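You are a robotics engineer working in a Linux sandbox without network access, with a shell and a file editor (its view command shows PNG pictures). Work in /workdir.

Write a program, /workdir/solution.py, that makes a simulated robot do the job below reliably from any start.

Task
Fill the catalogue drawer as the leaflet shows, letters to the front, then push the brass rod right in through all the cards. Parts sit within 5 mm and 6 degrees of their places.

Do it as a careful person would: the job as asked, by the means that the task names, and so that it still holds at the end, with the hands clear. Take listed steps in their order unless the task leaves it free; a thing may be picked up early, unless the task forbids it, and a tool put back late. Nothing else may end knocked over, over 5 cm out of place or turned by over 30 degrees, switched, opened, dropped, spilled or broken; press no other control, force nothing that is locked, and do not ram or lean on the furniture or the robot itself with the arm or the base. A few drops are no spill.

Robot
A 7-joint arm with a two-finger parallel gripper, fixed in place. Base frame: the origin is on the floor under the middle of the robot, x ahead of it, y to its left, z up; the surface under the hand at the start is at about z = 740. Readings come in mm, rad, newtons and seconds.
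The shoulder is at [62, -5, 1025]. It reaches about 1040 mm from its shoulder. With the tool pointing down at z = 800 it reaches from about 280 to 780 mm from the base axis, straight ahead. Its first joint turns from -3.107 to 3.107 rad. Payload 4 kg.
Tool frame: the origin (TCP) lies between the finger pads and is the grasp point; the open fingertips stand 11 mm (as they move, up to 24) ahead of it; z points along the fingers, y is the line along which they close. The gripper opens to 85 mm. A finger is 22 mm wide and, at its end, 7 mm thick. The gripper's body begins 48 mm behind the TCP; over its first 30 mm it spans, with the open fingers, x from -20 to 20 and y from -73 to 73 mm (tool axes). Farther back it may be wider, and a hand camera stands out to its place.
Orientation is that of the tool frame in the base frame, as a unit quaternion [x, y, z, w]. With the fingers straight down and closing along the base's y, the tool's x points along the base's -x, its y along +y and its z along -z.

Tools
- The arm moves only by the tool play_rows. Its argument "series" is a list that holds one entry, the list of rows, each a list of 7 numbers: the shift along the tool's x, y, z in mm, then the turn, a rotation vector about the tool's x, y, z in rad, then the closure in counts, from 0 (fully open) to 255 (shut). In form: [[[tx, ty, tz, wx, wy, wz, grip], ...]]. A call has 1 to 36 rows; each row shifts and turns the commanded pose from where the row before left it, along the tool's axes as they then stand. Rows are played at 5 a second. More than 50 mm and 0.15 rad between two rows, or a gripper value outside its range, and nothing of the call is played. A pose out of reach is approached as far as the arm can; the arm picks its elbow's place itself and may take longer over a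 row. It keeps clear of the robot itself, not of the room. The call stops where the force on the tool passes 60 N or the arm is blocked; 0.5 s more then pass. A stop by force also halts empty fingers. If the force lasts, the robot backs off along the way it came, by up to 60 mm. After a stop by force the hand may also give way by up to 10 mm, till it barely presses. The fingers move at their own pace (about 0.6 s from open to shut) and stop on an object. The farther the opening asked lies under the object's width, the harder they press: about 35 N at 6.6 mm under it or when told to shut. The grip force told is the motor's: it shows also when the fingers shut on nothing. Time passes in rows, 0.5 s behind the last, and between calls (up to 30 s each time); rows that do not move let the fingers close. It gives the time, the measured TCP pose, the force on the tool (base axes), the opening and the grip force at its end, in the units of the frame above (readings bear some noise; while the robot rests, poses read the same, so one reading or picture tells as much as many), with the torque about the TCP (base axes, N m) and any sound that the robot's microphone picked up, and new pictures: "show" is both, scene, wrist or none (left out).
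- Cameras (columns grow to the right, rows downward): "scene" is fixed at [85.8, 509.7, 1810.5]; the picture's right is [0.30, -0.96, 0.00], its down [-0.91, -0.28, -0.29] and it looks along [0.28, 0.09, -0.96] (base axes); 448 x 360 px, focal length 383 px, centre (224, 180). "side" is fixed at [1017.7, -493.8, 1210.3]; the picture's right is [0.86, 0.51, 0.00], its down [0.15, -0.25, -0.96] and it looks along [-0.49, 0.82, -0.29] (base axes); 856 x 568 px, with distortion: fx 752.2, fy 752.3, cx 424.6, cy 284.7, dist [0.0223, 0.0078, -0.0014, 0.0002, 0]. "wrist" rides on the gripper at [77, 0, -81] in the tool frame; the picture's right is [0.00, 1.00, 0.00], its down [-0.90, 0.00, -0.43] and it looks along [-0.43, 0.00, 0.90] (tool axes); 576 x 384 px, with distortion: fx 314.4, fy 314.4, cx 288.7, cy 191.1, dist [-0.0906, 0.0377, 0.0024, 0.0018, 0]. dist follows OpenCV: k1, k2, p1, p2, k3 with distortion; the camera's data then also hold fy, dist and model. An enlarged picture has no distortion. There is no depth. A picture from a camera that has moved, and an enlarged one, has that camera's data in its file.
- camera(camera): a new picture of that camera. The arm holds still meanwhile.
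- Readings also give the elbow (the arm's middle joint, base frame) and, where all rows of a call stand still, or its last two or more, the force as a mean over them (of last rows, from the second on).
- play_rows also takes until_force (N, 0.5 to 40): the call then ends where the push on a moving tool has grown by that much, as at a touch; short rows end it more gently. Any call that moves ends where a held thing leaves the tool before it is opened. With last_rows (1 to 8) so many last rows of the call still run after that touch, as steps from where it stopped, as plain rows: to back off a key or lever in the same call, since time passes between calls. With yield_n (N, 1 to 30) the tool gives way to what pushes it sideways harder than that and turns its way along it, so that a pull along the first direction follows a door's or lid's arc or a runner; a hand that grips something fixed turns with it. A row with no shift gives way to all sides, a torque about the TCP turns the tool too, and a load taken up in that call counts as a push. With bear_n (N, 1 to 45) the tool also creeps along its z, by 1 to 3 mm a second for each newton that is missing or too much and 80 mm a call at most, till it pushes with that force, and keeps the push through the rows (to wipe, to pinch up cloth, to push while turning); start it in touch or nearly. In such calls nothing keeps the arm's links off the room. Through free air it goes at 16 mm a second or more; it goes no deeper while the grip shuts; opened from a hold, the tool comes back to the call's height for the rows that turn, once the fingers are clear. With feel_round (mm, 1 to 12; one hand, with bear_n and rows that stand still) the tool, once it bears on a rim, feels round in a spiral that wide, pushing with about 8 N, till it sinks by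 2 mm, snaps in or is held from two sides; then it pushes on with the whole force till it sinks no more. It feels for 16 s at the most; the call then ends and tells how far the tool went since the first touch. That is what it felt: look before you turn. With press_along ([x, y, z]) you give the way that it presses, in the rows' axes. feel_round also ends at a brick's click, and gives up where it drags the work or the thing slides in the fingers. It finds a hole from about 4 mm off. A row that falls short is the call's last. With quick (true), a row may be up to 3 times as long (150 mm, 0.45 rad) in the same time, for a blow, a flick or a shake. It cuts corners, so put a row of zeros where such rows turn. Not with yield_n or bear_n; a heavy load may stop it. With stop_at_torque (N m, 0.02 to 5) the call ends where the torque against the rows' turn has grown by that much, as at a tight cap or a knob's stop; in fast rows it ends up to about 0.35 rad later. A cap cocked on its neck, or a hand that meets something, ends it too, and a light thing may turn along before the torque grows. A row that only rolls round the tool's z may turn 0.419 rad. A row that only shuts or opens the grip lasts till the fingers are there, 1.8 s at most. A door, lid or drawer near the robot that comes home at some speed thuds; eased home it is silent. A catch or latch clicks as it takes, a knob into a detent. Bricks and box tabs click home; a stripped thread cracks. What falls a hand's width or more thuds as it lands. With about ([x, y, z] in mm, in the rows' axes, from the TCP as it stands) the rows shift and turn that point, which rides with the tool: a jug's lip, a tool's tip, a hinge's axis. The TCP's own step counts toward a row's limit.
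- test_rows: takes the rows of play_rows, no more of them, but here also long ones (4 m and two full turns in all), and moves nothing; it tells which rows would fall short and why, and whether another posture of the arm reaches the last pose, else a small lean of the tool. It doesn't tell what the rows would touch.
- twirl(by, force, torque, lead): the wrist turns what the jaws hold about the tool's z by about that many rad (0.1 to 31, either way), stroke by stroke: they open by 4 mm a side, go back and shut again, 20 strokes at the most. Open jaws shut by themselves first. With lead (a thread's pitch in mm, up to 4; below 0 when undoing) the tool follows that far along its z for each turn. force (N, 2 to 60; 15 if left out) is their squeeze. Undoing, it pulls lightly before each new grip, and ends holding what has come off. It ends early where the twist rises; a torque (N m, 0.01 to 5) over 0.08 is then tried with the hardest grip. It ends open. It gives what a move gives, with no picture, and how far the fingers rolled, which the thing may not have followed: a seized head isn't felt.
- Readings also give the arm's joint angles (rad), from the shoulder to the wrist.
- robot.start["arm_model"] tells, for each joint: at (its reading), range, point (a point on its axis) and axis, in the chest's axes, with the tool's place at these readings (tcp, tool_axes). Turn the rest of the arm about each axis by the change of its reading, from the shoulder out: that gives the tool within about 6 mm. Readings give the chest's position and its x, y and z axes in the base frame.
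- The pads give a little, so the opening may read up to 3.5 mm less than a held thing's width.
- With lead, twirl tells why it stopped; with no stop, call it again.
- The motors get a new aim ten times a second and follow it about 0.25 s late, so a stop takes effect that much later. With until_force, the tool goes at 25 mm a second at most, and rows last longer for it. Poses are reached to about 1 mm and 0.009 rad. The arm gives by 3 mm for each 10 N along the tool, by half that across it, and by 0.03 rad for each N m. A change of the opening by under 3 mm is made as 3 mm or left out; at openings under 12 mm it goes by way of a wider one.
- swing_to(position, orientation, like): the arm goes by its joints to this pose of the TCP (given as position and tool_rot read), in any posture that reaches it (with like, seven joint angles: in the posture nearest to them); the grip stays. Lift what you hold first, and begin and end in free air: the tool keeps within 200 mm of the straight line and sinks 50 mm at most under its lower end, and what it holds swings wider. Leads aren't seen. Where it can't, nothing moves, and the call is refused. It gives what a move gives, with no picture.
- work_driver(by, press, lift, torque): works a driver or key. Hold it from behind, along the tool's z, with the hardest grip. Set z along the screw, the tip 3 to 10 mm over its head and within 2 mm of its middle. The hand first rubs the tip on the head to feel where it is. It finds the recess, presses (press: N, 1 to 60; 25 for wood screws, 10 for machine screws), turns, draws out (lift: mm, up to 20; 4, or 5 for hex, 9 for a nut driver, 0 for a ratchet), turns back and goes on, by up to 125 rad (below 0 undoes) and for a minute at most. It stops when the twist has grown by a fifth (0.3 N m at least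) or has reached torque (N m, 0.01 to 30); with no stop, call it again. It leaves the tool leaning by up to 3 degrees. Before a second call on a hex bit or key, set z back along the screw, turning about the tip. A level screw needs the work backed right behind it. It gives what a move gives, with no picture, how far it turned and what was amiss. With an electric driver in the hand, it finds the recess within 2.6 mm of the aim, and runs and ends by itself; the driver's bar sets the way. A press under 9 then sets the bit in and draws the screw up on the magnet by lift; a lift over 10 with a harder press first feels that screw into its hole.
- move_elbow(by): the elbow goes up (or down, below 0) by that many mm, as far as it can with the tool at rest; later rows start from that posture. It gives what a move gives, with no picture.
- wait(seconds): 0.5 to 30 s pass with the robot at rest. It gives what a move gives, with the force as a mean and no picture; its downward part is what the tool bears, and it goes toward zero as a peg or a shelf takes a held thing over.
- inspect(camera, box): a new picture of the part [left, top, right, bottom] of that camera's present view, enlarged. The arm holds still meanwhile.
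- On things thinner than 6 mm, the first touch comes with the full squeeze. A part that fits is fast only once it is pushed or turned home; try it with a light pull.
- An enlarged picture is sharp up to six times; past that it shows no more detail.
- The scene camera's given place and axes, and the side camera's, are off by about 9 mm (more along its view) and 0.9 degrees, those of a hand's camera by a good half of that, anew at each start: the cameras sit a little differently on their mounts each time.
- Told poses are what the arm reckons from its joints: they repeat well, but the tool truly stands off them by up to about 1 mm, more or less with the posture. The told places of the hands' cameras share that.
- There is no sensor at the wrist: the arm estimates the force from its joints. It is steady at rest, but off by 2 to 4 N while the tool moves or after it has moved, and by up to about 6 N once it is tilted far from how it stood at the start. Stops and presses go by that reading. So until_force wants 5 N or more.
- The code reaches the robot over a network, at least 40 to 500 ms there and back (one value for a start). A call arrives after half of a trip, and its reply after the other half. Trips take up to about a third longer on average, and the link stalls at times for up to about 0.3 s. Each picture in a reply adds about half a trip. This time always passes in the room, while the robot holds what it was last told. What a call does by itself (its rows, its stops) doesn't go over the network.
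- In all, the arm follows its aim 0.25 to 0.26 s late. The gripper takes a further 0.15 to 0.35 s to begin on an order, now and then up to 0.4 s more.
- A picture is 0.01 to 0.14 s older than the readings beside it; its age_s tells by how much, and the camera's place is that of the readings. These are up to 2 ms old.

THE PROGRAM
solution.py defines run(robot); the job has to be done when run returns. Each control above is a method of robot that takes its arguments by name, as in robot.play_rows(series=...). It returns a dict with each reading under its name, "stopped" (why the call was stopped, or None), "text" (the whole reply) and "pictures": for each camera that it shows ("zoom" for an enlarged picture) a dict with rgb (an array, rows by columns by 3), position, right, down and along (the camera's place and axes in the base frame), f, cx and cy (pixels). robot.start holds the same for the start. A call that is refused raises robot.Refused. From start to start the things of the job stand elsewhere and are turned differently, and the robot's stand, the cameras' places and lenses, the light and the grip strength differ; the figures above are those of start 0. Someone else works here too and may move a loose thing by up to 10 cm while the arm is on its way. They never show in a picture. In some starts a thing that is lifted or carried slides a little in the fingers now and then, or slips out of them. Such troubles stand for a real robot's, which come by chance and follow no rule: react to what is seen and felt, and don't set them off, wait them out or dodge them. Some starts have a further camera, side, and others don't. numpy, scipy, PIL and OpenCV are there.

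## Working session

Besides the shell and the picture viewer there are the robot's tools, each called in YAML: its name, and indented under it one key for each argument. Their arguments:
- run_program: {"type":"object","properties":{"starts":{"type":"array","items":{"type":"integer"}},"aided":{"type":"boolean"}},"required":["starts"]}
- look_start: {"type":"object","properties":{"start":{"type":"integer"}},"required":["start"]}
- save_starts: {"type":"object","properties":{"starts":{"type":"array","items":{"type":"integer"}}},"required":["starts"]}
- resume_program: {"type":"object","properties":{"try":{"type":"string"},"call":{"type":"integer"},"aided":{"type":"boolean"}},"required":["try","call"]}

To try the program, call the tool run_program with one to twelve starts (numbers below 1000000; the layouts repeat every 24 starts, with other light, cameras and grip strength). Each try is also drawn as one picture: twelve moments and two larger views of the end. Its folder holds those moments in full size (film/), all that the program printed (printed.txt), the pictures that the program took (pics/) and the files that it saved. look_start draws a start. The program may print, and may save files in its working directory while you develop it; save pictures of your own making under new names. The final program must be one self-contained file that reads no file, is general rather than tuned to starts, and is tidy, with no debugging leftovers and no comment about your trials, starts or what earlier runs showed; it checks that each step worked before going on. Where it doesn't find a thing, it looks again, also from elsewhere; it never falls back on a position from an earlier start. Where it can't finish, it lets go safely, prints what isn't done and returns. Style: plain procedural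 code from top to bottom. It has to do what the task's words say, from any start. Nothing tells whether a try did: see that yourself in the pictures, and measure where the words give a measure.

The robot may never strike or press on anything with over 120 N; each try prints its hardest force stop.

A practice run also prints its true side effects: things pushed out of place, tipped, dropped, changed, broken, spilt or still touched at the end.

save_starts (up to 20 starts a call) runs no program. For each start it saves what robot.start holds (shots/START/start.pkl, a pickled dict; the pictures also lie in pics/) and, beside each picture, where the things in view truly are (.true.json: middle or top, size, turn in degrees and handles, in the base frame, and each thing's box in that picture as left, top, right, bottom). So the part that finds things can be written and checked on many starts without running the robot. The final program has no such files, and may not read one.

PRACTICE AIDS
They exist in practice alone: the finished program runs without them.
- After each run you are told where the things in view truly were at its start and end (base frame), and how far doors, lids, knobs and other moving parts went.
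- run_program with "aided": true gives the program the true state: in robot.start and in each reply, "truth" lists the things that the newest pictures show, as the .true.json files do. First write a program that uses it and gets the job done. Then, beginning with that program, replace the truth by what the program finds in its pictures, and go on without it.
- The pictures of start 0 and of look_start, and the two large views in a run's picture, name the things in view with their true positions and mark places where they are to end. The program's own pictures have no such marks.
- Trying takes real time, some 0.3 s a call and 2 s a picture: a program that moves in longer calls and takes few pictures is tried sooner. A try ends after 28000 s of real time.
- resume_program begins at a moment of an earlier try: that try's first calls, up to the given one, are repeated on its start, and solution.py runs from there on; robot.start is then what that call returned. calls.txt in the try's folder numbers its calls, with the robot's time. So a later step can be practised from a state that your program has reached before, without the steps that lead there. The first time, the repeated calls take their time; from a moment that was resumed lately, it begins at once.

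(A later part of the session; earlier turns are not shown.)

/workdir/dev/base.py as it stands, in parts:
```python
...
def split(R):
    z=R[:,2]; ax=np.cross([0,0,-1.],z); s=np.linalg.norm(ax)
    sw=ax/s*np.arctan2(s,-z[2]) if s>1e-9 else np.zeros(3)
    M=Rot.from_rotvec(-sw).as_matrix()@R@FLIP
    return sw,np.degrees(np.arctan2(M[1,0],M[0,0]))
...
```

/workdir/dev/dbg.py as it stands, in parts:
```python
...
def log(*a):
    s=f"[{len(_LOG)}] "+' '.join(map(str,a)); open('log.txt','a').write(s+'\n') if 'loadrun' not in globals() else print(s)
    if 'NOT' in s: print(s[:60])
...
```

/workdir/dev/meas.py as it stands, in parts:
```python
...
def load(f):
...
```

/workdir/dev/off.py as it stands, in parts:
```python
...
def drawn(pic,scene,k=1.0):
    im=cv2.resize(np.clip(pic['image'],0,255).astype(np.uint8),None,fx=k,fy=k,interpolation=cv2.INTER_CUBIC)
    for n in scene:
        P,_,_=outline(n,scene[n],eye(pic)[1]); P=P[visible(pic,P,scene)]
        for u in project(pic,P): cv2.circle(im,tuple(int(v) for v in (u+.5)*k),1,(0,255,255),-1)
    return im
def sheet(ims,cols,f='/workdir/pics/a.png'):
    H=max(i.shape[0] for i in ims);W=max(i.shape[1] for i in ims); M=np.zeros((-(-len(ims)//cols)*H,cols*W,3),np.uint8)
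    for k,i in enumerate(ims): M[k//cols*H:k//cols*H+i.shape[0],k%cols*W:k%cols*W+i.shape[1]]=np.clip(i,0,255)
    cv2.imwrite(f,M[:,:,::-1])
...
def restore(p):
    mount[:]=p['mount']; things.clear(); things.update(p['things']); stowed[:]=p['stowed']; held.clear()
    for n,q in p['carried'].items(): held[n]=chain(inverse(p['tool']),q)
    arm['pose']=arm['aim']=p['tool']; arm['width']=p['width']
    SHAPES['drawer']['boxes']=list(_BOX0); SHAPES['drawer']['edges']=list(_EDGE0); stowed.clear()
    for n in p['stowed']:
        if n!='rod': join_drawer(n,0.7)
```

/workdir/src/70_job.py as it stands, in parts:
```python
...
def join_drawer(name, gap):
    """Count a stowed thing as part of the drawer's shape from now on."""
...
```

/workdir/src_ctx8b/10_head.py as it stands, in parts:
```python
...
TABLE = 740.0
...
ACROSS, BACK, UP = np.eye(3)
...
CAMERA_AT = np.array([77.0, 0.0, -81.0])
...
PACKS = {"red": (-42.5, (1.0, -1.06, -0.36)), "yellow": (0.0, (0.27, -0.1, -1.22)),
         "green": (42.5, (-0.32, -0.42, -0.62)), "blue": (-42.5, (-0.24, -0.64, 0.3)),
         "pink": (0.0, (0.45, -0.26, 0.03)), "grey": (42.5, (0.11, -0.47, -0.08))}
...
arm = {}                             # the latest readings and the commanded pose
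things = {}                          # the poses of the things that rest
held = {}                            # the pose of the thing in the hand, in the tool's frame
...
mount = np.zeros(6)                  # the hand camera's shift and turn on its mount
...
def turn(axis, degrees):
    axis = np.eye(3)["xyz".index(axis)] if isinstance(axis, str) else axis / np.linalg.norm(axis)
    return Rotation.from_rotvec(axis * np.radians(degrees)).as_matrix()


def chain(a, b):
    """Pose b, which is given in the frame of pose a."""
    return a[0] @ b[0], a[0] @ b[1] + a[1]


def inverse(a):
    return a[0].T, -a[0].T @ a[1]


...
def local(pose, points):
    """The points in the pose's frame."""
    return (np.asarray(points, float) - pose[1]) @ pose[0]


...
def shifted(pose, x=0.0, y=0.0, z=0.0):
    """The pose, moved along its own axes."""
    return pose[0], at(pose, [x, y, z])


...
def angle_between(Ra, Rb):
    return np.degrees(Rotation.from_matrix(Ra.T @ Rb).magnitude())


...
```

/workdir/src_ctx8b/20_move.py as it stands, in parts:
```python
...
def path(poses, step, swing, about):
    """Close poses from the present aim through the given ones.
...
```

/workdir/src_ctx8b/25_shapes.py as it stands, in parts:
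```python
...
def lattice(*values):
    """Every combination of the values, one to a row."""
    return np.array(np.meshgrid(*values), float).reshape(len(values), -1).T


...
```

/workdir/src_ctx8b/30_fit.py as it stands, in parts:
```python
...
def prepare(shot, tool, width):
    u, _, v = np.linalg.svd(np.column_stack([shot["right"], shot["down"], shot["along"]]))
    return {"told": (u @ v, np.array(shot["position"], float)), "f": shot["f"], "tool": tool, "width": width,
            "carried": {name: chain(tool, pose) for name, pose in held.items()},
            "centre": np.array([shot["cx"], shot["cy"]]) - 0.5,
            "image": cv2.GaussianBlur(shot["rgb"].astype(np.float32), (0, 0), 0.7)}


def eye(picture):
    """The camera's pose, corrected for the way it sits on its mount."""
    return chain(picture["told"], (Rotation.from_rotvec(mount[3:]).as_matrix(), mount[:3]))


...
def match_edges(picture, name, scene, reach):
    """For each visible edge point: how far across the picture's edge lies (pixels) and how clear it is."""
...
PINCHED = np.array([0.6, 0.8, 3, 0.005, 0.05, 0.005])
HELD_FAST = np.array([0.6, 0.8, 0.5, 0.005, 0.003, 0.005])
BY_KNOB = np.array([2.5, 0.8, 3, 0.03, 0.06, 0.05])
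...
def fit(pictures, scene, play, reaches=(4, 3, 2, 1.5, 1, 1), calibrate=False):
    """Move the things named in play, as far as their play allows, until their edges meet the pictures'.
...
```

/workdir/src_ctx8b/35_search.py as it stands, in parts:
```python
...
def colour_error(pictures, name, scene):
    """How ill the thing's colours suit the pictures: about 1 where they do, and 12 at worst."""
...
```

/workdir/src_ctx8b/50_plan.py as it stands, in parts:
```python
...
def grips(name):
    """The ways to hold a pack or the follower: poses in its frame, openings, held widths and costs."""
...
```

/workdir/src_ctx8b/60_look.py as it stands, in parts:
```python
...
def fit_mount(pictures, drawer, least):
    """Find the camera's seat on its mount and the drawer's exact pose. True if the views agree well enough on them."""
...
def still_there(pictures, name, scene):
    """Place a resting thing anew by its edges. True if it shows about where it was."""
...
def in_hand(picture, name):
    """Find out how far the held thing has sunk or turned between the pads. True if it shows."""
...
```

View /workdir/pics/a.png

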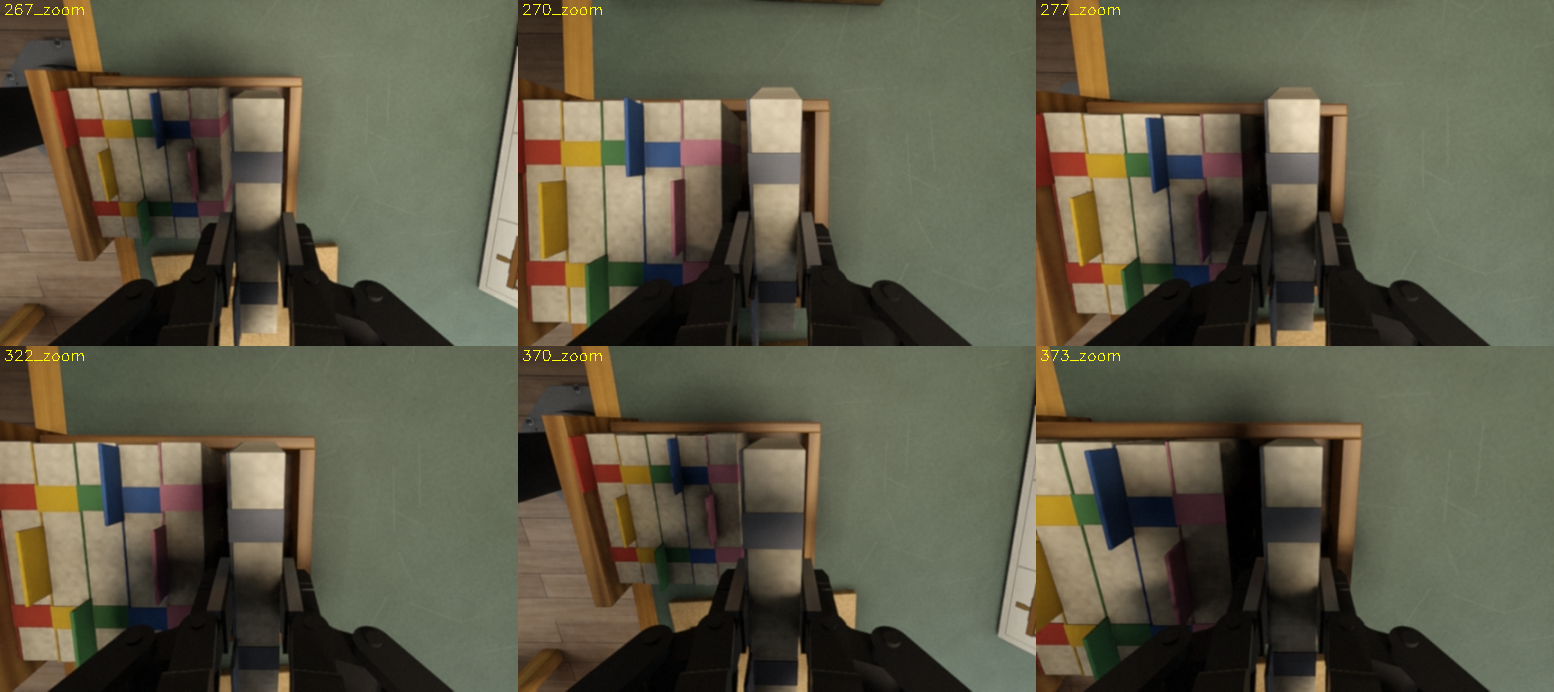

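```bash
cd /workdir && cat dev/off.py | head -70; cat dev/t24.py | head -40
```

```text
import glob,pickle,sys,os
import numpy as np
_src=''.join(open(f).read() for f in sorted(glob.glob('/workdir/src/*.py')))
exec(_src)
_d=open('/workdir/dev/dbg.py').read(); exec(_d[:_d.index('_LOG=[]')])
def loadrun(r):
    out=[]
    for f in sorted(glob.glob(glob.glob(f'/workdir/runs/{r}*')[0]+'/snap*.pkl')):
        p=pickle.load(open(f,'rb')); p['image']=p['image'].astype(np.float32); p.setdefault('carried',{}); out.append(p)
    return out
def drawn(pic,scene,k=1.0):
    im=cv2.resize(np.clip(pic['image'],0,255).astype(np.uint8),None,fx=k,fy=k,interpolation=cv2.INTER_CUBIC)
    for n in scene:
        P,_,_=outline(n,scene[n],eye(pic)[1]); P=P[visible(pic,P,scene)]
        for u in project(pic,P): cv2.circle(im,tuple(int(v) for v in (u+.5)*k),1,(0,255,255),-1)
    return im
def sheet(ims,cols,f='/workdir/pics/a.png'):
    H=max(i.shape[0] for i in ims);W=max(i.shape[1] for i in ims); M=np.zeros((-(-len(ims)//cols)*H,cols*W,3),np.uint8)
    for k,i in enumerate(ims): M[k//cols*H:k//cols*H+i.shape[0],k%cols*W:k%cols*W+i.shape[1]]=np.clip(i,0,255)
    cv2.imwrite(f,M[:,:,::-1])
def rect(pic,pose,o,u,v,U,V,k=4,grid=10,gain=1):
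    a,b=np.meshgrid(np.arange(U[0],U[1],1/k)+.5/k,np.arange(V[1],V[0],-1/k)-.5/k)
    P=at(pose,np.array(o)+a[...,None]*np.array(u)+b[...,None]*np.array(v))
    im=np.clip(colours_at(pic,project(pic,P))*gain,0,255).astype(np.uint8).copy()
    for x in range(int(np.ceil(U[0]/grid))*grid,int(U[1]),grid):
        for y in range(int(np.ceil(V[0]/grid))*grid,int(V[1]),grid):
            cv2.circle(im,(int((x-U[0])*k),int((V[1]-y)*k)),1 if x and y else 2,(0,255,255),-1)
    return im
def loadstart(s):
    r=f"{'013' if s<12 else '014'}_start{s}"; d=f'/workdir/runs/{r}'
    out=[]
    for f in sorted(glob.glob(d+'/snap*.pkl')):
        p=pickle.load(open(f,'rb')); p['image']=p['image'].astype(np.float32); p.setdefault('carried',{}); out.append(p)
    return out,pickle.load(open(d+'/truth.pkl','rb'))
def true_scene(T,s=None):
    out=truth_of({'truth':T.values()}); r=T['brass rod']; out['rod']=flat_pose(*r['centre'],r['yaw'])
    f=T['follower block']
    if f['tilt']:
        R=turn('z',f['yaw'])@turn('x',90 if s in (17,21) else -90); out['follower']=(R,np.array(f['centre'])-50*R[:,2])
    return out
_LOG=[]
def plot(x,ys,lo,hi,W=520,H=300):
    im=np.full((H,W,3),255,np.uint8); X=lambda v:(np.array(v)-x[0])/(x[-1]-x[0])*(W-1); Y=lambda v:(hi-np.array(v))/(hi-lo)*(H-1)
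    for g in range(int(np.ceil(x[0])),int(x[-1])+1): cv2.line(im,(int(X(g)),0),(int(X(g)),H),(220,220,220))
    for y,c in ys: cv2.polylines(im,[np.int32(np.c_[X(x),Y(y)])],False,c)
    cv2.putText(im,f'{lo}..{hi}',(3,12),0,.4,(0,0,0)); return im
_BOX0=list(SHAPES['drawer']['boxes']); _EDGE0=list(SHAPES['drawer']['edges'])
def restore(p):
    mount[:]=p['mount']; things.clear(); things.update(p['things']); stowed[:]=p['stowed']; held.clear()
    for n,q in p['carried'].items(): held[n]=chain(inverse(p['tool']),q)
    arm['pose']=arm['aim']=p['tool']; arm['width']=p['width']
    SHAPES['drawer']['boxes']=list(_BOX0); SHAPES['drawer']['edges']=list(_EDGE0); stowed.clear()
    for n in p['stowed']:
        if n!='rod': join_drawer(n,0.7)
exec(open('dev/off.py').read())
import re
out=[]; L=[]
log=lambda *a:L.append(a)
for d in sorted(glob.glob('runs/02[3-9]*')):
    if not os.path.exists(d+'/log.txt'): continue
    for l in open(d+'/log.txt'):
        m=re.match(r'\[(\d+)\]\s+in hand follower (\S+) (.*)',l)
        if not m: continue
        p=pickle.load(open(d+f'/snap{int(m[1]):03d}.pkl','rb'))
        if p['width']>25 or p['width']<2: continue
        p['image']=p['image'].astype(np.float32); restore(p); in_hand(p,'follower'); a=L[-1]
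        out.append((a[2],float(m[2]),d[5:8]+'/'+d[-2:],int(m[1]),a[3]))
a=np.array([o[:2] for o in out]); print(len(out),np.percentile(a,[5,25,50],axis=0).round(2).T)
for o in out:
    if o[0]<.5 or o[1]<.45 or max(map(abs,o[4][0]))>4: print(o)
```

```bash
cd /workdir && grep -n "#dbg" src/60_look.py | cut -c1-260; cat > dev/t40.py <<'E'
exec(open('dev/off.py').read())
import json
from PIL import Image
L=[]; log=lambda *a:L.append(a)
A=np.array([[0,1,0],[-.9025,0,-.4305],[-.4305,0,.9025]]).T
def pic(run,n,width=85):
    f=f'runs/{run}/pics/{n:03d}_zoom'; j=json.load(open(f+'.json')); j['rgb']=np.array(Image.open(f+'.png').convert('RGB'))
    R=np.array([j['right'],j['down'],j['along']]).T; u,_,v=np.linalg.svd(R@A.T); T=u@v
    tool=(T,np.array(j['position'])-T@CAMERA_AT); arm['pose']=tool; arm['width']=width
    return prepare(j,tool,width)
if __name__=='__main__':
    run='039_start120'
    ns=sorted(int(os.path.basename(f)[:3]) for f in glob.glob(f'runs/{run}/pics/*_zoom.png'))
    P=[pic(run,n) for n in ns[:8]]
    d=(turn('z',154),np.array([442,554,TABLE]))
    print(fit_mount(P,d,0.7),mount.round(3),things['drawer'][1])
    pickle.dump(mount.copy(),open('/tmp/mount120.pkl','wb'))
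    things['drawer']=(turn('z',-44.5),np.array([410,471,TABLE]))
    for n in list(PACKS)[:5]: join_drawer(n,.7)
    ways=grips('grey'); ims=[]
    for n in (267,319,370):
        held.clear(); pic(run,n,21)
        k=[i for i in range(len(ways[1])) if abs(ways[0][1][i][0])<6 and abs(ways[0][0][i][:,2]@UP+np.cos(np.radians(5)))<1e-3 and ways[1][i]<60]
        k=max(k,key=lambda i:np.trace(chain(arm['pose'],inverse((ways[0][0][i],ways[0][1][i])))[0].T@things['drawer'][0]))
        held['grey']=inverse((ways[0][0][k],ways[0][1][k])); p=pic(run,n,21)
        print(still_there([p],'drawer',things),things['drawer'][1].round(1))
        print(in_hand(p,'grey'),L[-1])
        ims.append(drawn(p,{'grey':p['carried']['grey']},2)[:,330:900])
    sheet(ims,3)
E
python dev/t40.py
```

```text
69:        log('calibrated', r1(mount[:3]), r1(mount[3:] * 1e3), len(rows), share)  #dbg
100:    log('  near', name, r1(worth, 2), pose and (r1(pose[1], 0), r1(bearing(pose[0][:, 0]), 0)))  #dbg
104:    log('  near best', name, r1(worth, 2), pose and (r1(pose[1], 0), r1(pose[0][2], 2)))  #dbg
136:            log('  wide', name, fallen, [(r1(w, 2), r1(p[1], 0)) for w, p in found[:3]])  #dbg
155:        log(' stock', name, [(r1(w, 2), r1(p[1], 0), r1(bearing(p[0][:, 0]), 0)) for w, p in found[:2]])  #dbg
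173:    log('  there', name, r1(worths, 2), arm['dbg'], rel(scene[name], trials[np.argmax(worths)][name]))  #dbg
213:    log('  in hand', name, r1(best[0], 2), rel(held[name], chain(inverse(arm["pose"]), best[1])))  #dbg
252:    log('  shaft', r1(points.T))  #dbg
260:    log('  rod tip', r1([side, height]), r1(np.degrees([drift, rise])))  #dbg
True [ 1.618e+00  3.290e-01 -5.206e+00  1.600e-02 -3.000e-03 -2.000e-03] [441.8587789  554.37047329 739.99998863]
True [409.1 469.3 740. ]
True ('  in hand', 'grey', 0.61, ([0.4, -0.5, -20.4], [-0.0, -0.2, 0.0]))
True [409.  469.5 740. ]
True ('  in hand', 'grey', 0.62, ([0.6, -0.3, 0.2], [0.0, 0.0, 0.0]))
True [409.3 469.9 740. ]
True ('  in hand', 'grey', 0.65, ([0.2, -0.3, -0.0], [0.0, -0.0, 0.0]))
```

```bash
cd /workdir && cat > dev/t41.py <<'E'
__name__='x'
exec(open('dev/t40.py').read())
run='039_start120'; mount[:]=pickle.load(open('/tmp/mount120.pkl','rb'))
things['drawer']=(turn('z',-44.5),np.array([409.1,469.5,TABLE]))
for n in list(PACKS)[:5]: join_drawer(n,.7)
ways=grips('grey'); pic(run,267,21)
k=[i for i in range(len(ways[1])) if abs(ways[0][1][i][0])<6 and abs(ways[0][0][i][:,2]@UP+np.cos(np.radians(5)))<1e-3 and ways[1][i]<60]
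def off(i):
    return angle_between(chain(arm['pose'],inverse((ways[0][0][i],ways[0][1][i])))[0],things['drawer'][0])
k=min(k,key=off); G=inverse((ways[0][0][k],ways[0][1][k])); print(off(k))
ims=[]
for n in (267,270,273,277,280,283,286,319,322,325,328,332,335,338,370,373):
    held['grey']=G; p=pic(run,n,21); in_hand(p,'grey'); print(n,L[-1][2:], rel(things['drawer'],p['carried']['grey']))
    if n in (267,270,319,322): ims.append(drawn(p,{'grey':p['carried']['grey']},2)[100:,440:800])
sheet(ims,4)
E
python dev/t41.py
```

```text
0.17990142136105425
267 (0.61, ([0.4, -0.5, -20.4], [-0.0, -0.2, 0.0])) ([-0.4, 59.0, 100.6], [0.0, -0.3, -0.1])
270 (0.59, ([15.7, -0.4, -9.5], [-0.0, -12.6, 0.0])) ([1.5, 59.2, 39.5], [-0.1, 4.4, -0.1])
273 (0.67, ([15.4, -0.5, -9.6], [-0.0, -12.5, 0.0])) ([-0.0, 58.6, 121.5], [0.0, 0.5, -0.3])
277 (0.68, ([15.3, -0.5, -9.6], [-0.0, -12.4, 0.0])) ([-1.3, 59.4, 49.2], [0.2, -3.6, 0.2])
280 (0.67, ([15.2, -0.5, -9.7], [-0.0, -12.3, 0.0])) ([0.1, 58.6, 120.7], [-0.0, -0.3, 0.1])
283 (0.66, ([13.7, -0.5, -10.4], [-0.0, -10.7, 0.1])) ([1.5, 59.3, 39.8], [0.1, 4.3, 0.2])
286 (0.64, ([17.6, -0.5, -12.6], [-0.0, -13.9, 0.0])) ([-123.1, 69.1, 42.3], [-1.5, -1.2, -90.3])
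319 (0.62, ([0.6, -0.3, 0.2], [0.0, 0.0, 0.0])) ([-0.4, 58.9, 121.1], [0.0, 0.1, -0.1])
322 (0.77, ([4.8, -0.4, -11.5], [0.0, -1.6, 0.0])) ([-4.6, 59.1, 39.0], [0.1, 8.9, 0.2])
325 (0.67, ([3.2, -0.7, -10.4], [-0.1, -0.7, 0.1])) ([-16.8, 58.3, 112.5], [-0.0, 12.4, -0.2])
328 (0.57, ([3.9, -0.4, -11.1], [0.0, -1.0, 0.0])) ([-14.6, 60.0, 42.7], [0.1, 7.4, -0.2])
332 (0.65, ([3.1, -0.7, -10.4], [-0.1, -0.7, 0.1])) ([-17.4, 58.6, 113.5], [-0.1, 12.5, 0.2])
335 (0.56, ([-0.1, -0.6, -10.9], [-0.0, 2.4, 0.1])) ([-16.5, 60.2, 35.5], [0.2, 17.6, 0.5])
338 (0.75, ([3.2, -0.8, -16.4], [-0.1, 0.7, 0.1])) ([-122.8, 84.4, 31.2], [8.9, 8.2, -89.8])
370 (0.65, ([0.2, -0.3, -0.0], [0.0, -0.0, 0.0])) ([-0.6, 59.3, 120.4], [-0.1, -0.1, 0.0])
373 (0.77, ([1.2, -0.6, -5.3], [-0.0, -0.9, 0.0])) ([-0.3, 58.8, 25.6], [-0.0, 0.1, 0.0])
```

View /workdir/pics/a.png

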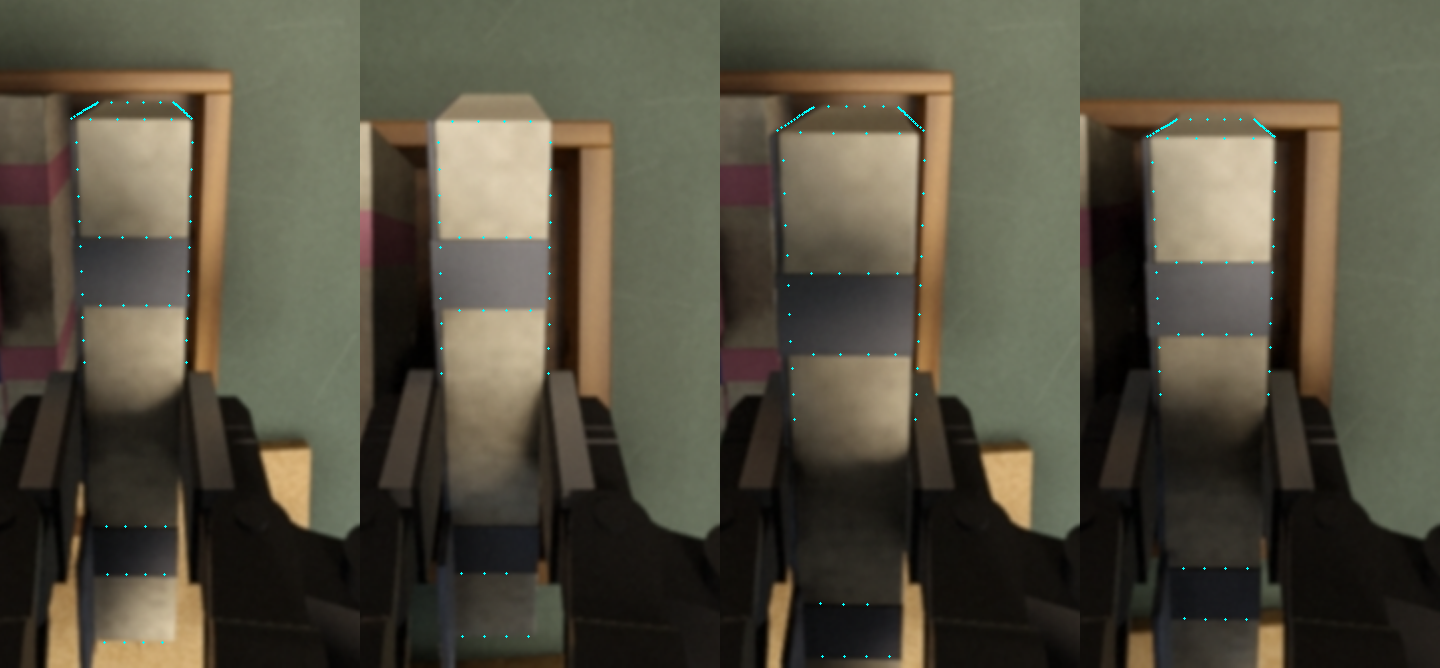

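```bash
cd /workdir && cat > dev/t42.py <<'E'
import glob,re,os,ast
n=0; rows=[]
for d in sorted(glob.glob('runs/02[3-9]*')+glob.glob('runs/03*')):
    if not os.path.exists(d+'/log.txt'): continue
    for l in open(d+'/log.txt'):
        m=re.match(r'\[(\d+)\]\s+in hand (\w+) (\S+) (.*)',l)
        if not m or m[2]=='follower': continue
        n+=1; t,r=ast.literal_eval(m[4])
        if abs(t[2])>4 or abs(r[1])>3: rows.append((d[5:],int(m[1]),m[2],float(m[3]),t,r[1]))
print(n,len(rows))
for r in rows: print(*r)
E
python dev/t42.py | cut -c1-90 | head -90
```

```text
1099 38
023_start37 54 grey 0.59 [13.7, 0.4, -6.1] -12.7
023_start37 57 grey 0.66 [-21.0, -0.1, -3.5] 16.3
023_start38 34 green 0.73 [1.4, 0.3, -4.7] -1.0
024_start40 26 green 0.72 [0.1, -0.4, -4.9] -0.2
024_start40 32 blue 0.66 [-1.0, -0.1, -23.8] 0.4
024_start41 17 red 0.68 [0.2, -0.3, -6.3] 0.1
024_start41 29 green 0.72 [0.0, -0.0, -4.2] 0.0
024_start42 24 yellow 0.76 [-0.2, -0.2, -4.9] -0.1
024_start42 28 yellow 0.7 [-0.5, 0.1, -7.4] 0.3
024_start44 44 grey 0.62 [-0.5, 0.2, -23.2] 0.1
024_start54 14 red 0.73 [-0.4, -0.4, -4.6] 0.4
024_start57 16 red 0.7 [0.5, -0.4, -7.3] -0.2
024_start57 29 yellow 0.82 [-1.3, -0.2, -8.0] 0.7
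025_start50 20 yellow 0.52 [-0.5, -0.7, -12.2] 0.7
025_start50 24 yellow 0.5 [-1.3, -0.0, -20.5] 0.6
025_start52 26 green 0.59 [0.4, -1.0, -6.4] 0.2
025_start56 20 yellow 0.65 [1.0, -0.0, -11.1] -1.0
026_start63 41 green 0.42 [-6.0, 0.5, -17.9] 8.6
027_start66 34 blue 0.58 [-1.2, 0.5, -18.6] 0.5
027_start66 38 blue 0.37 [-0.4, -0.0, -17.9] 0.3
027_start67 26 yellow 0.67 [2.1, -0.5, -4.1] -1.2
027_start69 42 pink 0.3 [-4.7, 0.1, -4.3] 3.7
028_start78 44 grey 0.74 [0.9, 0.2, -23.3] -0.8
033_start88 62 grey 0.72 [-9.8, 0.3, -12.0] 9.6
033_start89 32 yellow 0.24 [-9.3, -0.0, -15.6] 7.6
033_start89 39 yellow 0.74 [0.4, -0.8, -5.6] 0.0
036_start94 37 blue 0.63 [16.7, -0.1, -5.9] -15.1
036_start94 42 blue 0.6 [-21.4, 0.6, -5.4] 16.2
036_start97 53 grey 0.7 [-0.5, 0.2, -21.5] -0.3
036_start98 33 blue 0.71 [0.1, 0.2, -4.8] 0.5
037_start109 14 red 0.62 [1.1, 0.2, -4.9] -0.6
037_start109 21 yellow 0.77 [-0.7, -0.5, -5.4] 0.1
037_start112 44 grey 0.63 [1.2, -0.7, -5.3] -0.5
037_start116 39 pink 0.68 [1.1, 0.7, -5.1] -0.7
038_start107 43 yellow 0.74 [0.3, -0.6, -7.1] 0.3
038_start107 49 green 0.73 [-0.0, -0.9, -5.5] 0.3
038_start111 40 blue 0.82 [1.0, -0.2, -5.5] -0.7
038_start111 48 pink 0.65 [0.3, 0.2, -7.4] -0.3
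```

```bash
cd /workdir && cat > dev/t43.py <<'E'
exec(open('dev/t41.py').read().split('ims=[]')[0])
H={}
for n,t in ((267,'slid'),(273,'turned')):
    held['grey']=G; p=pic(run,n,21); in_hand(p,'grey'); H[t]=held['grey']
ims=[]
for n in (267,270,273,277):
    for t,h in H.items():
        held['grey']=h; p=pic(run,n,21); trial={**things,'grey':p['carried']['grey']}
        r=fit([p],trial,{'grey':HELD_FAST},(1.5,1,.7))['grey']
        f=match_edges(p,'grey',trial,.7); loc=local(trial['grey'],f['points']); ok=f['weight']*(np.abs(f['offset'])<np.maximum(1,.8*.7*f['scale']))
        cross={}
        for q,o in zip(loc,ok):
            key=(round(q[0]),round(q[2])) if -9.7<q[1]<10.9 else ('side',round(q[1]),round(q[2]) if round(q[2]) in (0,75) else 'v')
            cross.setdefault(key,[]).append(o)
        print(n,t,r,round(colour_error([p],'grey',trial),2),{k:(len(v),round(float(np.mean(v)),1)) for k,v in cross.items()})
        if n in (267,273): ims.append(drawn(p,{'grey':trial['grey']},2)[100:,440:800])
sheet(ims,4)
E
python dev/t43.py
```

```text
0.17990142136105425
267 slid (0.77, 59) 4.35 {('side', -10, 75): (4, 0.8), ('side', 11, 75): (4, 1.0), (-63, 0): (8, 0.8), (-63, 75): (8, 1.0), (63, 75): (7, 0.7), ('side', -11, 'v'): (8, 0.0), ('side', 11, 'v'): (8, 0.7), (-41, 75): (8, 1.0), (-27, 75): (8, 1.0), (27, 75): (7, 1.0), (41, 75): (7, 0.9)}
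267 turned (0.64, 28) 4.04 {('side', -10, 75): (4, 0.5), ('side', 11, 75): (4, 0.8), (-62, 75): (8, 1.0), (-41, 75): (8, 1.0), (-27, 75): (8, 0.9), (27, 75): (6, 0.0), (41, 75): (6, 0.0)}
270 slid (0.6, 45) 1.3 {('side', -10, 75): (4, 0.8), ('side', 11, 75): (4, 1.0), (-63, 0): (8, 0.1), (-63, 75): (8, 1.0), (63, 75): (7, 0.0), ('side', -11, 'v'): (8, 0.5), ('side', 11, 'v'): (8, 0.6), (-41, 75): (8, 1.0), (-27, 75): (8, 0.0), (27, 75): (7, 1.0), (41, 75): (7, 1.0)}
270 turned (0.86, 37) 0.47 {('side', -10, 75): (4, 0.5), ('side', 11, 75): (4, 0.8), (-62, 75): (8, 1.0), (-41, 75): (8, 1.0), (-27, 75): (8, 1.0), (27, 75): (6, 1.0), (41, 75): (6, 0.4)}
273 slid (0.6, 46) 7.5 {('side', -10, 75): (4, 0.8), ('side', 11, 75): (4, 1.0), (-63, 0): (8, 0.1), (-63, 75): (8, 1.0), (63, 75): (7, 0.0), ('side', -11, 'v'): (8, 0.5), ('side', 11, 'v'): (8, 0.5), (-41, 75): (8, 1.0), (-27, 75): (8, 0.0), (27, 75): (7, 1.0), (41, 75): (7, 1.0)}
273 turned (0.95, 42) 5.75 {('side', -10, 75): (4, 0.5), ('side', 11, 75): (4, 1.0), (-62, 75): (8, 1.0), (-41, 75): (8, 1.0), (-27, 75): (8, 1.0), (27, 75): (6, 1.0), (41, 75): (6, 1.0)}
277 slid (0.59, 45) 1.81 {('side', -10, 75): (4, 0.8), ('side', 11, 75): (4, 1.0), (-63, 0): (8, 0.2), (-63, 75): (8, 1.0), (63, 75): (7, 0.0), ('side', -11, 'v'): (8, 0.6), ('side', 11, 'v'): (8, 0.1), (-41, 75): (8, 1.0), (-27, 75): (8, 0.0), (27, 75): (7, 1.0), (41, 75): (7, 1.0)}
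277 turned (0.95, 42) 1.62 {('side', -10, 75): (4, 0.5), ('side', 11, 75): (4, 1.0), (-62, 75): (8, 1.0), (-41, 75): (8, 1.0), (-27, 75): (8, 1.0), (27, 75): (6, 1.0), (41, 75): (6, 1.0)}
```

View /workdir/pics/a.png

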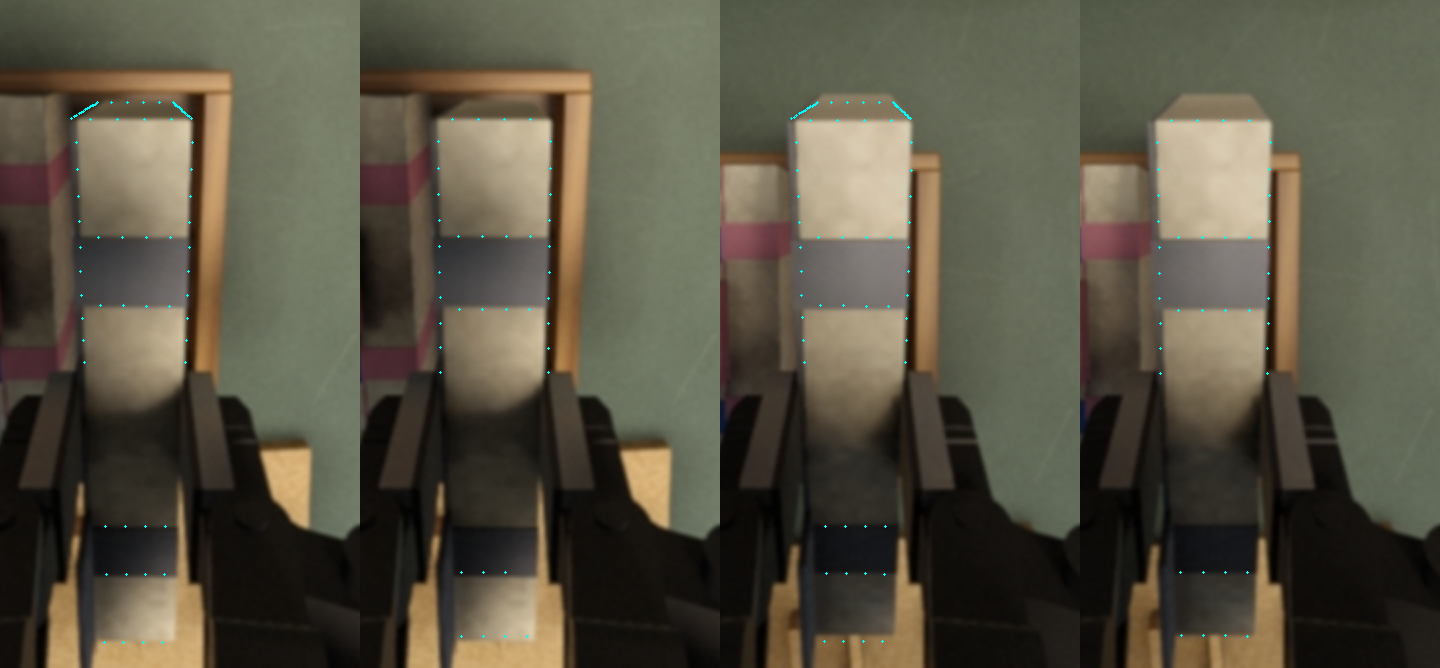

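```bash
cd /workdir && nproc && cat > dev/t44.py <<'E'
import os; os.environ['OMP_NUM_THREADS']=os.environ['OPENBLAS_NUM_THREADS']='1'
exec(open('dev/off.py').read())
cv2.setNumThreads(1)
import re,multiprocessing as mp
def cands(picture,name):
    pads = shifted(arm["pose"], z=8)
    down = local((pads[0], np.zeros(3)), -UP) * [1, 0, 1]
    down /= np.linalg.norm(down)
    before = chain(inverse(pads), chain(arm["pose"], held[name]))
    slips, loose, rolling = lattice(range(0, 26, 5), [0, -7, 7, -14, 14, -22, 22], [0], [0]), PINCHED, 0.02
    if name == "follower" and arm["width"] < 25:
        slips, loose, rolling = lattice([0, 7], [0, -6, 6, -13, 13], [0, -7, 7, -15, 15], [0, -4, 4]), BY_KNOB, 0.01
    out=[]
    for slip, play, bonus in [((0, 0, 0, 0), HELD_FAST, 0.08)] + [(slip, loose, 0) for slip in slips]:
        sunk, turned, twisted, rolled = slip
        slipped = chain((turn("y", turned), sunk * down + rolled * ACROSS), (before[0] @ turn("z", twisted), before[1]))
        trial = {**things, name: chain(pads, slipped)}
        share, count = fit([picture], trial, {name: play}, (4, 3, 2, 1.5, 1, 0.7))[name]
        R, shift = chain(chain(inverse(pads), trial[name]), inverse(before))
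        odd = np.linalg.norm(shift - max(0.0, shift @ down) * down)
        out.append(dict(share=share,count=count,bonus=bonus,angle=angle_between(np.eye(3),R),odd=odd,sunk=shift@down,rolling=rolling,pose=trial[name]))
    return out
def job(a):
    d,n,name=a
    try: p=pickle.load(open(d+f'/snap{n:03d}.pkl','rb'))
    except Exception: return None
    if name not in p.get('carried',{}) or p['width']<2: return None
    if name=='follower' and p['width']<25: return None
    p['image']=p['image'].astype(np.float32); restore(p)
    return a,p['width'],cands(p,name)
if __name__=='__main__':
    J=[]
    for d in sorted(glob.glob('runs/02[3-9]*')+glob.glob('runs/03*')):
        if not os.path.exists(d+'/log.txt'): continue
        for l in open(d+'/log.txt'):
            m=re.match(r'\[(\d+)\]\s+in hand (\w+) (\S+) (.*)',l)
            if m: J.append((d,int(m[1]),m[2]))
    with mp.Pool(os.cpu_count()) as P: R=[r for r in P.imap_unordered(job,J,8) if r]
    pickle.dump(R,open('dev/cands.pkl','wb')); print(len(R))
E
time python dev/t44.py
```

```text
2
1141
real	4m39.552s
user	9m7.601s
sys	0m0.904s
```

```bash
cd /workdir && cat > dev/t45.py <<'E'
import pickle,numpy as np
R=pickle.load(open('dev/cands.pkl','rb'))
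def base(c): return c['share']*c['count']/(c['count']+12)+c['bonus']
V={'old':lambda c:base(c)-.004*c['angle']-.02*c['odd'],
   'a':lambda c:base(c)-.01*c['angle']-.02*c['odd'],
   'b':lambda c:base(c)-.01*c['angle']-.02*c['odd']+(c['count']-50)/300,
   'c':lambda c:base(c)-.014*c['angle']-.02*c['odd']+(c['count']-50)/300}
def d(c): return f"s{c['sunk']:.0f} a{c['angle']:.0f} o{c['odd']:.1f} {c['share']}/{c['count']}"
n=0
for a,w,C in sorted(R,key=lambda r:r[0]):
    B={k:max(C,key=f) for k,f in V.items()}
    diff=any(np.linalg.norm(B[k]['pose'][1]-B['old']['pose'][1])>2 for k in V)
    flip=any((V[k](B[k])>.35)!=(V['old'](B['old'])>.35) for k in V)
    if diff or flip or B['old']['angle']>3:
        n+=1; print(a[0][5:8],a[0][14:],a[1],a[2],round(w),'|',' | '.join(f"{d(B[k])} {V[k](B[k]):.2f}" for k in ('old','a','b')))
print(n)
# margin of the winner over the best clearly different pose, on slides
for k,f in V.items():
    M=[]
    for a,w,C in R:
        b=max(C,key=V['c'])
        if a[2]!='follower' and b['sunk']>9 and b['angle']<2.5 and b['share']>.6:
            M.append(round(max(f(c) for c in C if np.linalg.norm(c['pose'][1]-b['pose'][1])<3)-max(f(c) for c in C if np.linalg.norm(c['pose'][1]-b['pose'][1])>6),2))
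    print(k,sorted(M))
E
python dev/t45.py
```

```text
023 33 50 follower 70 | s1 a4 o0.7 0.91/47 0.70 | s1 a4 o0.7 0.91/47 0.67 | s1 a4 o0.7 0.91/47 0.66
023 37 54 grey 22 | s8 a13 o0.5 0.88/38 0.61 | s11 a7 o0.6 0.76/54 0.54 | s11 a7 o0.6 0.76/54 0.55
023 37 57 grey 22 | s7 a16 o0.9 0.86/71 0.65 | s3 a3 o1.8 0.81/57 0.60 | s3 a3 o1.8 0.81/57 0.63
024 41 56 follower 30 | s5 a10 o0.3 0.76/18 0.41 | s5 a10 o0.3 0.76/18 0.35 | s5 a10 o0.3 0.76/18 0.24
025 50 60 follower 70 | s-2 a18 o2.6 0.91/31 0.53 | s-2 a18 o2.6 0.91/31 0.42 | s-2 a18 o2.6 0.91/31 0.36
025 50 78 follower 70 | s1 a3 o1.4 1.0/56 0.78 | s1 a3 o1.4 1.0/56 0.76 | s1 a3 o1.4 1.0/56 0.78
025 56 75 follower 70 | s0 a0 o0.6 0.63/18 0.44 | s0 a0 o0.6 0.63/18 0.44 | s0 a0 o0.6 0.63/18 0.34
027 66 35 blue 2 | s-0 a0 o0.9 0.47/26 0.38 | s-0 a0 o0.9 0.47/26 0.38 | s-0 a0 o0.9 0.47/26 0.30
027 66 38 blue 2 | s18 a0 o0.0 0.52/29 0.37 | s18 a0 o0.0 0.52/29 0.36 | s18 a0 o0.0 0.52/29 0.29
028 70 46 grey 22 | s0 a0 o0.1 0.78/47 0.70 | s0 a0 o0.1 0.78/47 0.70 | s1 a2 o0.9 0.88/54 0.69
028 81 53 follower 30 | s1 a3 o1.7 0.92/43 0.67 | s1 a3 o1.7 0.92/43 0.65 | s1 a3 o1.7 0.92/43 0.63
033 82 48 pink 74 | s0 a6 o0.3 0.85/9 0.34 | s0 a6 o0.3 0.85/9 0.30 | s0 a6 o0.3 0.85/9 0.16
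033 83 46 blue 74 | s-0 a0 o0.4 0.82/9 0.42 | s-0 a0 o0.4 0.82/9 0.42 | s-0 a0 o0.4 0.82/9 0.29
033 83 49 blue 22 | s-1 a5 o0.6 0.84/59 0.66 | s1 a0 o0.5 0.72/53 0.66 | s1 a0 o0.5 0.72/53 0.67
033 84 80 follower 30 | s1 a6 o1.3 0.7/32 0.46 | s7 a1 o2.3 0.67/35 0.45 | s7 a1 o2.3 0.67/35 0.40
033 88 56 grey 74 | s9 a5 o0.6 0.87/31 0.59 | s9 a5 o0.6 0.87/31 0.56 | s9 a5 o0.6 0.87/31 0.50
033 88 59 grey 74 | s3 a2 o2.1 1.0/13 0.47 | s3 a2 o2.1 1.0/13 0.46 | s3 a2 o2.1 1.0/13 0.34
033 88 62 grey 22 | s12 a10 o1.3 0.92/73 0.72 | s1 a0 o0.7 0.78/55 0.70 | s12 a10 o1.3 0.92/73 0.74
033 89 56 green 22 | s-1 a0 o1.0 0.89/33 0.71 | s-1 a0 o1.0 0.89/33 0.71 | s1 a4 o1.0 0.87/54 0.66
033 90 25 red 74 | s2 a5 o0.8 0.92/35 0.65 | s2 a5 o0.8 0.92/35 0.62 | s2 a5 o0.8 0.92/35 0.57
033 90 46 yellow 74 | s5 a1 o0.4 0.87/15 0.47 | s5 a1 o0.4 0.87/15 0.47 | s5 a1 o0.4 0.87/15 0.35
033 90 49 yellow 74 | s11 a2 o0.5 0.9/66 0.74 | s11 a2 o0.5 0.9/66 0.73 | s6 a2 o0.7 0.89/69 0.79
033 92 64 grey 22 | s0 a1 o0.7 0.78/37 0.57 | s0 a0 o1.0 0.78/37 0.57 | s0 a0 o1.0 0.78/37 0.52
036 94 37 blue 22 | s8 a15 o0.3 0.91/40 0.63 | s19 a0 o0.8 0.74/58 0.59 | s19 a0 o0.8 0.74/58 0.62
036 94 42 blue 22 | s9 a16 o2.0 0.84/65 0.60 | s0 a0 o1.0 0.72/30 0.57 | s9 a16 o2.0 0.84/65 0.56
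036 97 42 blue 22 | s0 a0 o0.4 0.74/40 0.64 | s0 a0 o0.4 0.74/40 0.64 | s-2 a2 o1.5 0.84/47 0.61
036 97 54 grey 22 | s0 a0 o0.5 0.78/58 0.72 | s0 a0 o0.5 0.78/58 0.72 | s1 a2 o0.2 0.86/64 0.75
037 109 58 grey 22 | s0 a2 o0.9 0.89/40 0.66 | s-1 a0 o1.1 0.83/55 0.66 | s-1 a0 o1.1 0.83/55 0.67
037 113 53 follower 30 | s5 a12 o0.9 0.88/14 0.41 | s5 a12 o0.9 0.88/14 0.34 | s5 a12 o0.9 0.88/14 0.22
037 117 62 grey 22 | s0 a0 o0.8 0.87/45 0.75 | s0 a0 o0.8 0.87/45 0.75 | s2 a1 o1.0 0.95/50 0.74
038 107 37 yellow 74 | s-1 a3 o2.8 0.79/27 0.48 | s-1 a3 o2.8 0.79/27 0.46 | s-1 a3 o2.8 0.79/27 0.38
038 107 97 follower 70 | s1 a3 o1.7 0.97/52 0.74 | s2 a3 o1.6 0.97/51 0.72 | s1 a3 o1.7 0.97/52 0.73
038 107 103 follower 30 | s0 a12 o1.2 0.66/31 0.40 | s0 a12 o1.2 0.66/31 0.33 | s0 a12 o1.2 0.66/31 0.27
038 107 106 follower 30 | s0 a3 o0.9 0.94/30 0.64 | s0 a3 o0.9 0.94/30 0.62 | s0 a3 o0.9 0.94/30 0.56
038 117 53 follower 70 | s-0 a22 o1.3 0.93/37 0.59 | s-0 a22 o1.3 0.93/37 0.45 | s-0 a22 o1.3 0.93/37 0.41
35
old [np.float64(-0.04), np.float64(0.03), np.float64(0.04), np.float64(0.05), np.float64(0.07), np.float64(0.07), np.float64(0.09)]
a [np.float64(0.05), np.float64(0.05), np.float64(0.08), np.float64(0.12), np.float64(0.14), np.float64(0.14), np.float64(0.17)]
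b [np.float64(0.06), np.float64(0.1), np.float64(0.11), np.float64(0.13), np.float64(0.2), np.float64(0.21), np.float64(0.23)]
c [np.float64(0.06), np.float64(0.14), np.float64(0.17), np.float64(0.19), np.float64(0.21), np.float64(0.26), np.float64(0.27)]
```

```bash
cd /workdir && cat > dev/t46.py <<'E'
exec(open('dev/off.py').read())
R=pickle.load(open('dev/cands.pkl','rb'))
def old(c): return c['share']*c['count']/(c['count']+12)+c['bonus']-.004*c['angle']-.02*c['odd']
def new(C,k=120):
    b=max(C,key=old)
    return b if b is C[0] else max(C[1:],key=lambda c:old(c)+c['count']/k)
def d(c): return f"s{c['sunk']:.0f} a{c['angle']:.0f} o{c['odd']:.1f} {c['share']}/{c['count']} {old(c):.2f}"
ims=[]
for a,w,C in sorted(R,key=lambda r:r[0]):
    o,n=max(C,key=old),new(C)
    if np.linalg.norm(o['pose'][1]-n['pose'][1])>1.5:
        print(a,round(w),'|',d(o),'|',d(n))
        if np.linalg.norm(o['pose'][1]-n['pose'][1])>4 and len(ims)<10:
            p=pickle.load(open(a[0]+f'/snap{a[1]:03d}.pkl','rb')); p['image']=p['image'].astype(np.float32); restore(p); p['carried']={}
            ims+=[drawn(p,{a[2]:c['pose']},1.5)[60:,300:570] for c in (o,n)]
M=[]
f=lambda c:old(c)+c['count']/120
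for a,w,C in R:
    b=new(C)
    if a[2]!='follower' and b['sunk']>9 and b['share']>.6:
        M.append(float(round(f(b)-max(f(c) for c in C if np.linalg.norm(c['pose'][1]-b['pose'][1])>6),2)))
print(sorted(M))
sheet(ims,6)
E
python dev/t46.py
```

```text
('runs/023_start37', 54, 'grey') 22 | s8 a13 o0.5 0.88/38 0.61 | s11 a7 o0.6 0.76/54 0.58
('runs/023_start37', 55, 'grey') 22 | s0 a3 o0.7 0.95/42 0.71 | s7 a15 o1.6 0.85/66 0.63
('runs/023_start37', 56, 'grey') 22 | s3 a2 o0.2 0.95/42 0.73 | s10 a11 o1.6 0.84/67 0.64
('runs/025_start51', 33, 'blue') 22 | s-0 a0 o0.5 0.94/54 0.76 | s1 a1 o0.6 0.92/61 0.75
('runs/026_start63', 41, 'green') 22 | s10 a1 o0.7 0.58/39 0.42 | s19 a9 o1.5 0.61/47 0.42
('runs/033_start83', 49, 'blue') 22 | s-1 a5 o0.6 0.84/59 0.66 | s14 a12 o2.1 0.87/69 0.65
('runs/033_start84', 80, 'follower') 30 | s1 a6 o1.3 0.7/32 0.46 | s12 a8 o1.8 0.64/40 0.42
('runs/033_start88', 20, 'yellow') 22 | s-1 a1 o0.6 0.95/39 0.71 | s2 a5 o0.7 0.8/52 0.62
('runs/033_start90', 49, 'yellow') 74 | s11 a2 o0.5 0.9/66 0.74 | s6 a2 o0.7 0.89/69 0.74
('runs/036_start105', 33, 'green') 22 | s0 a1 o0.5 0.82/39 0.61 | s-2 a2 o1.8 0.8/44 0.58
('runs/036_start94', 37, 'blue') 22 | s8 a15 o0.3 0.91/40 0.63 | s19 a0 o0.8 0.74/58 0.60
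('runs/036_start94', 40, 'blue') 22 | s0 a1 o0.7 0.93/40 0.70 | s10 a16 o2.0 0.82/62 0.58
('runs/037_start109', 49, 'grey') 74 | s0 a0 o0.7 0.98/37 0.72 | s21 a11 o6.0 0.9/66 0.60
('runs/037_start109', 58, 'grey') 22 | s0 a2 o0.9 0.89/40 0.66 | s-1 a0 o1.1 0.83/55 0.66
('runs/037_start112', 32, 'blue') 22 | s-1 a1 o1.2 0.87/33 0.61 | s-0 a3 o0.8 0.74/50 0.57
('runs/037_start113', 32, 'blue') 22 | s3 a0 o1.0 0.95/37 0.69 | s3 a3 o1.5 0.83/52 0.63
[0.03, 0.06, 0.07, 0.07, 0.07, 0.08, 0.08, 0.11, 0.11, 0.12, 0.17, 0.17, 0.24, 0.3]
```

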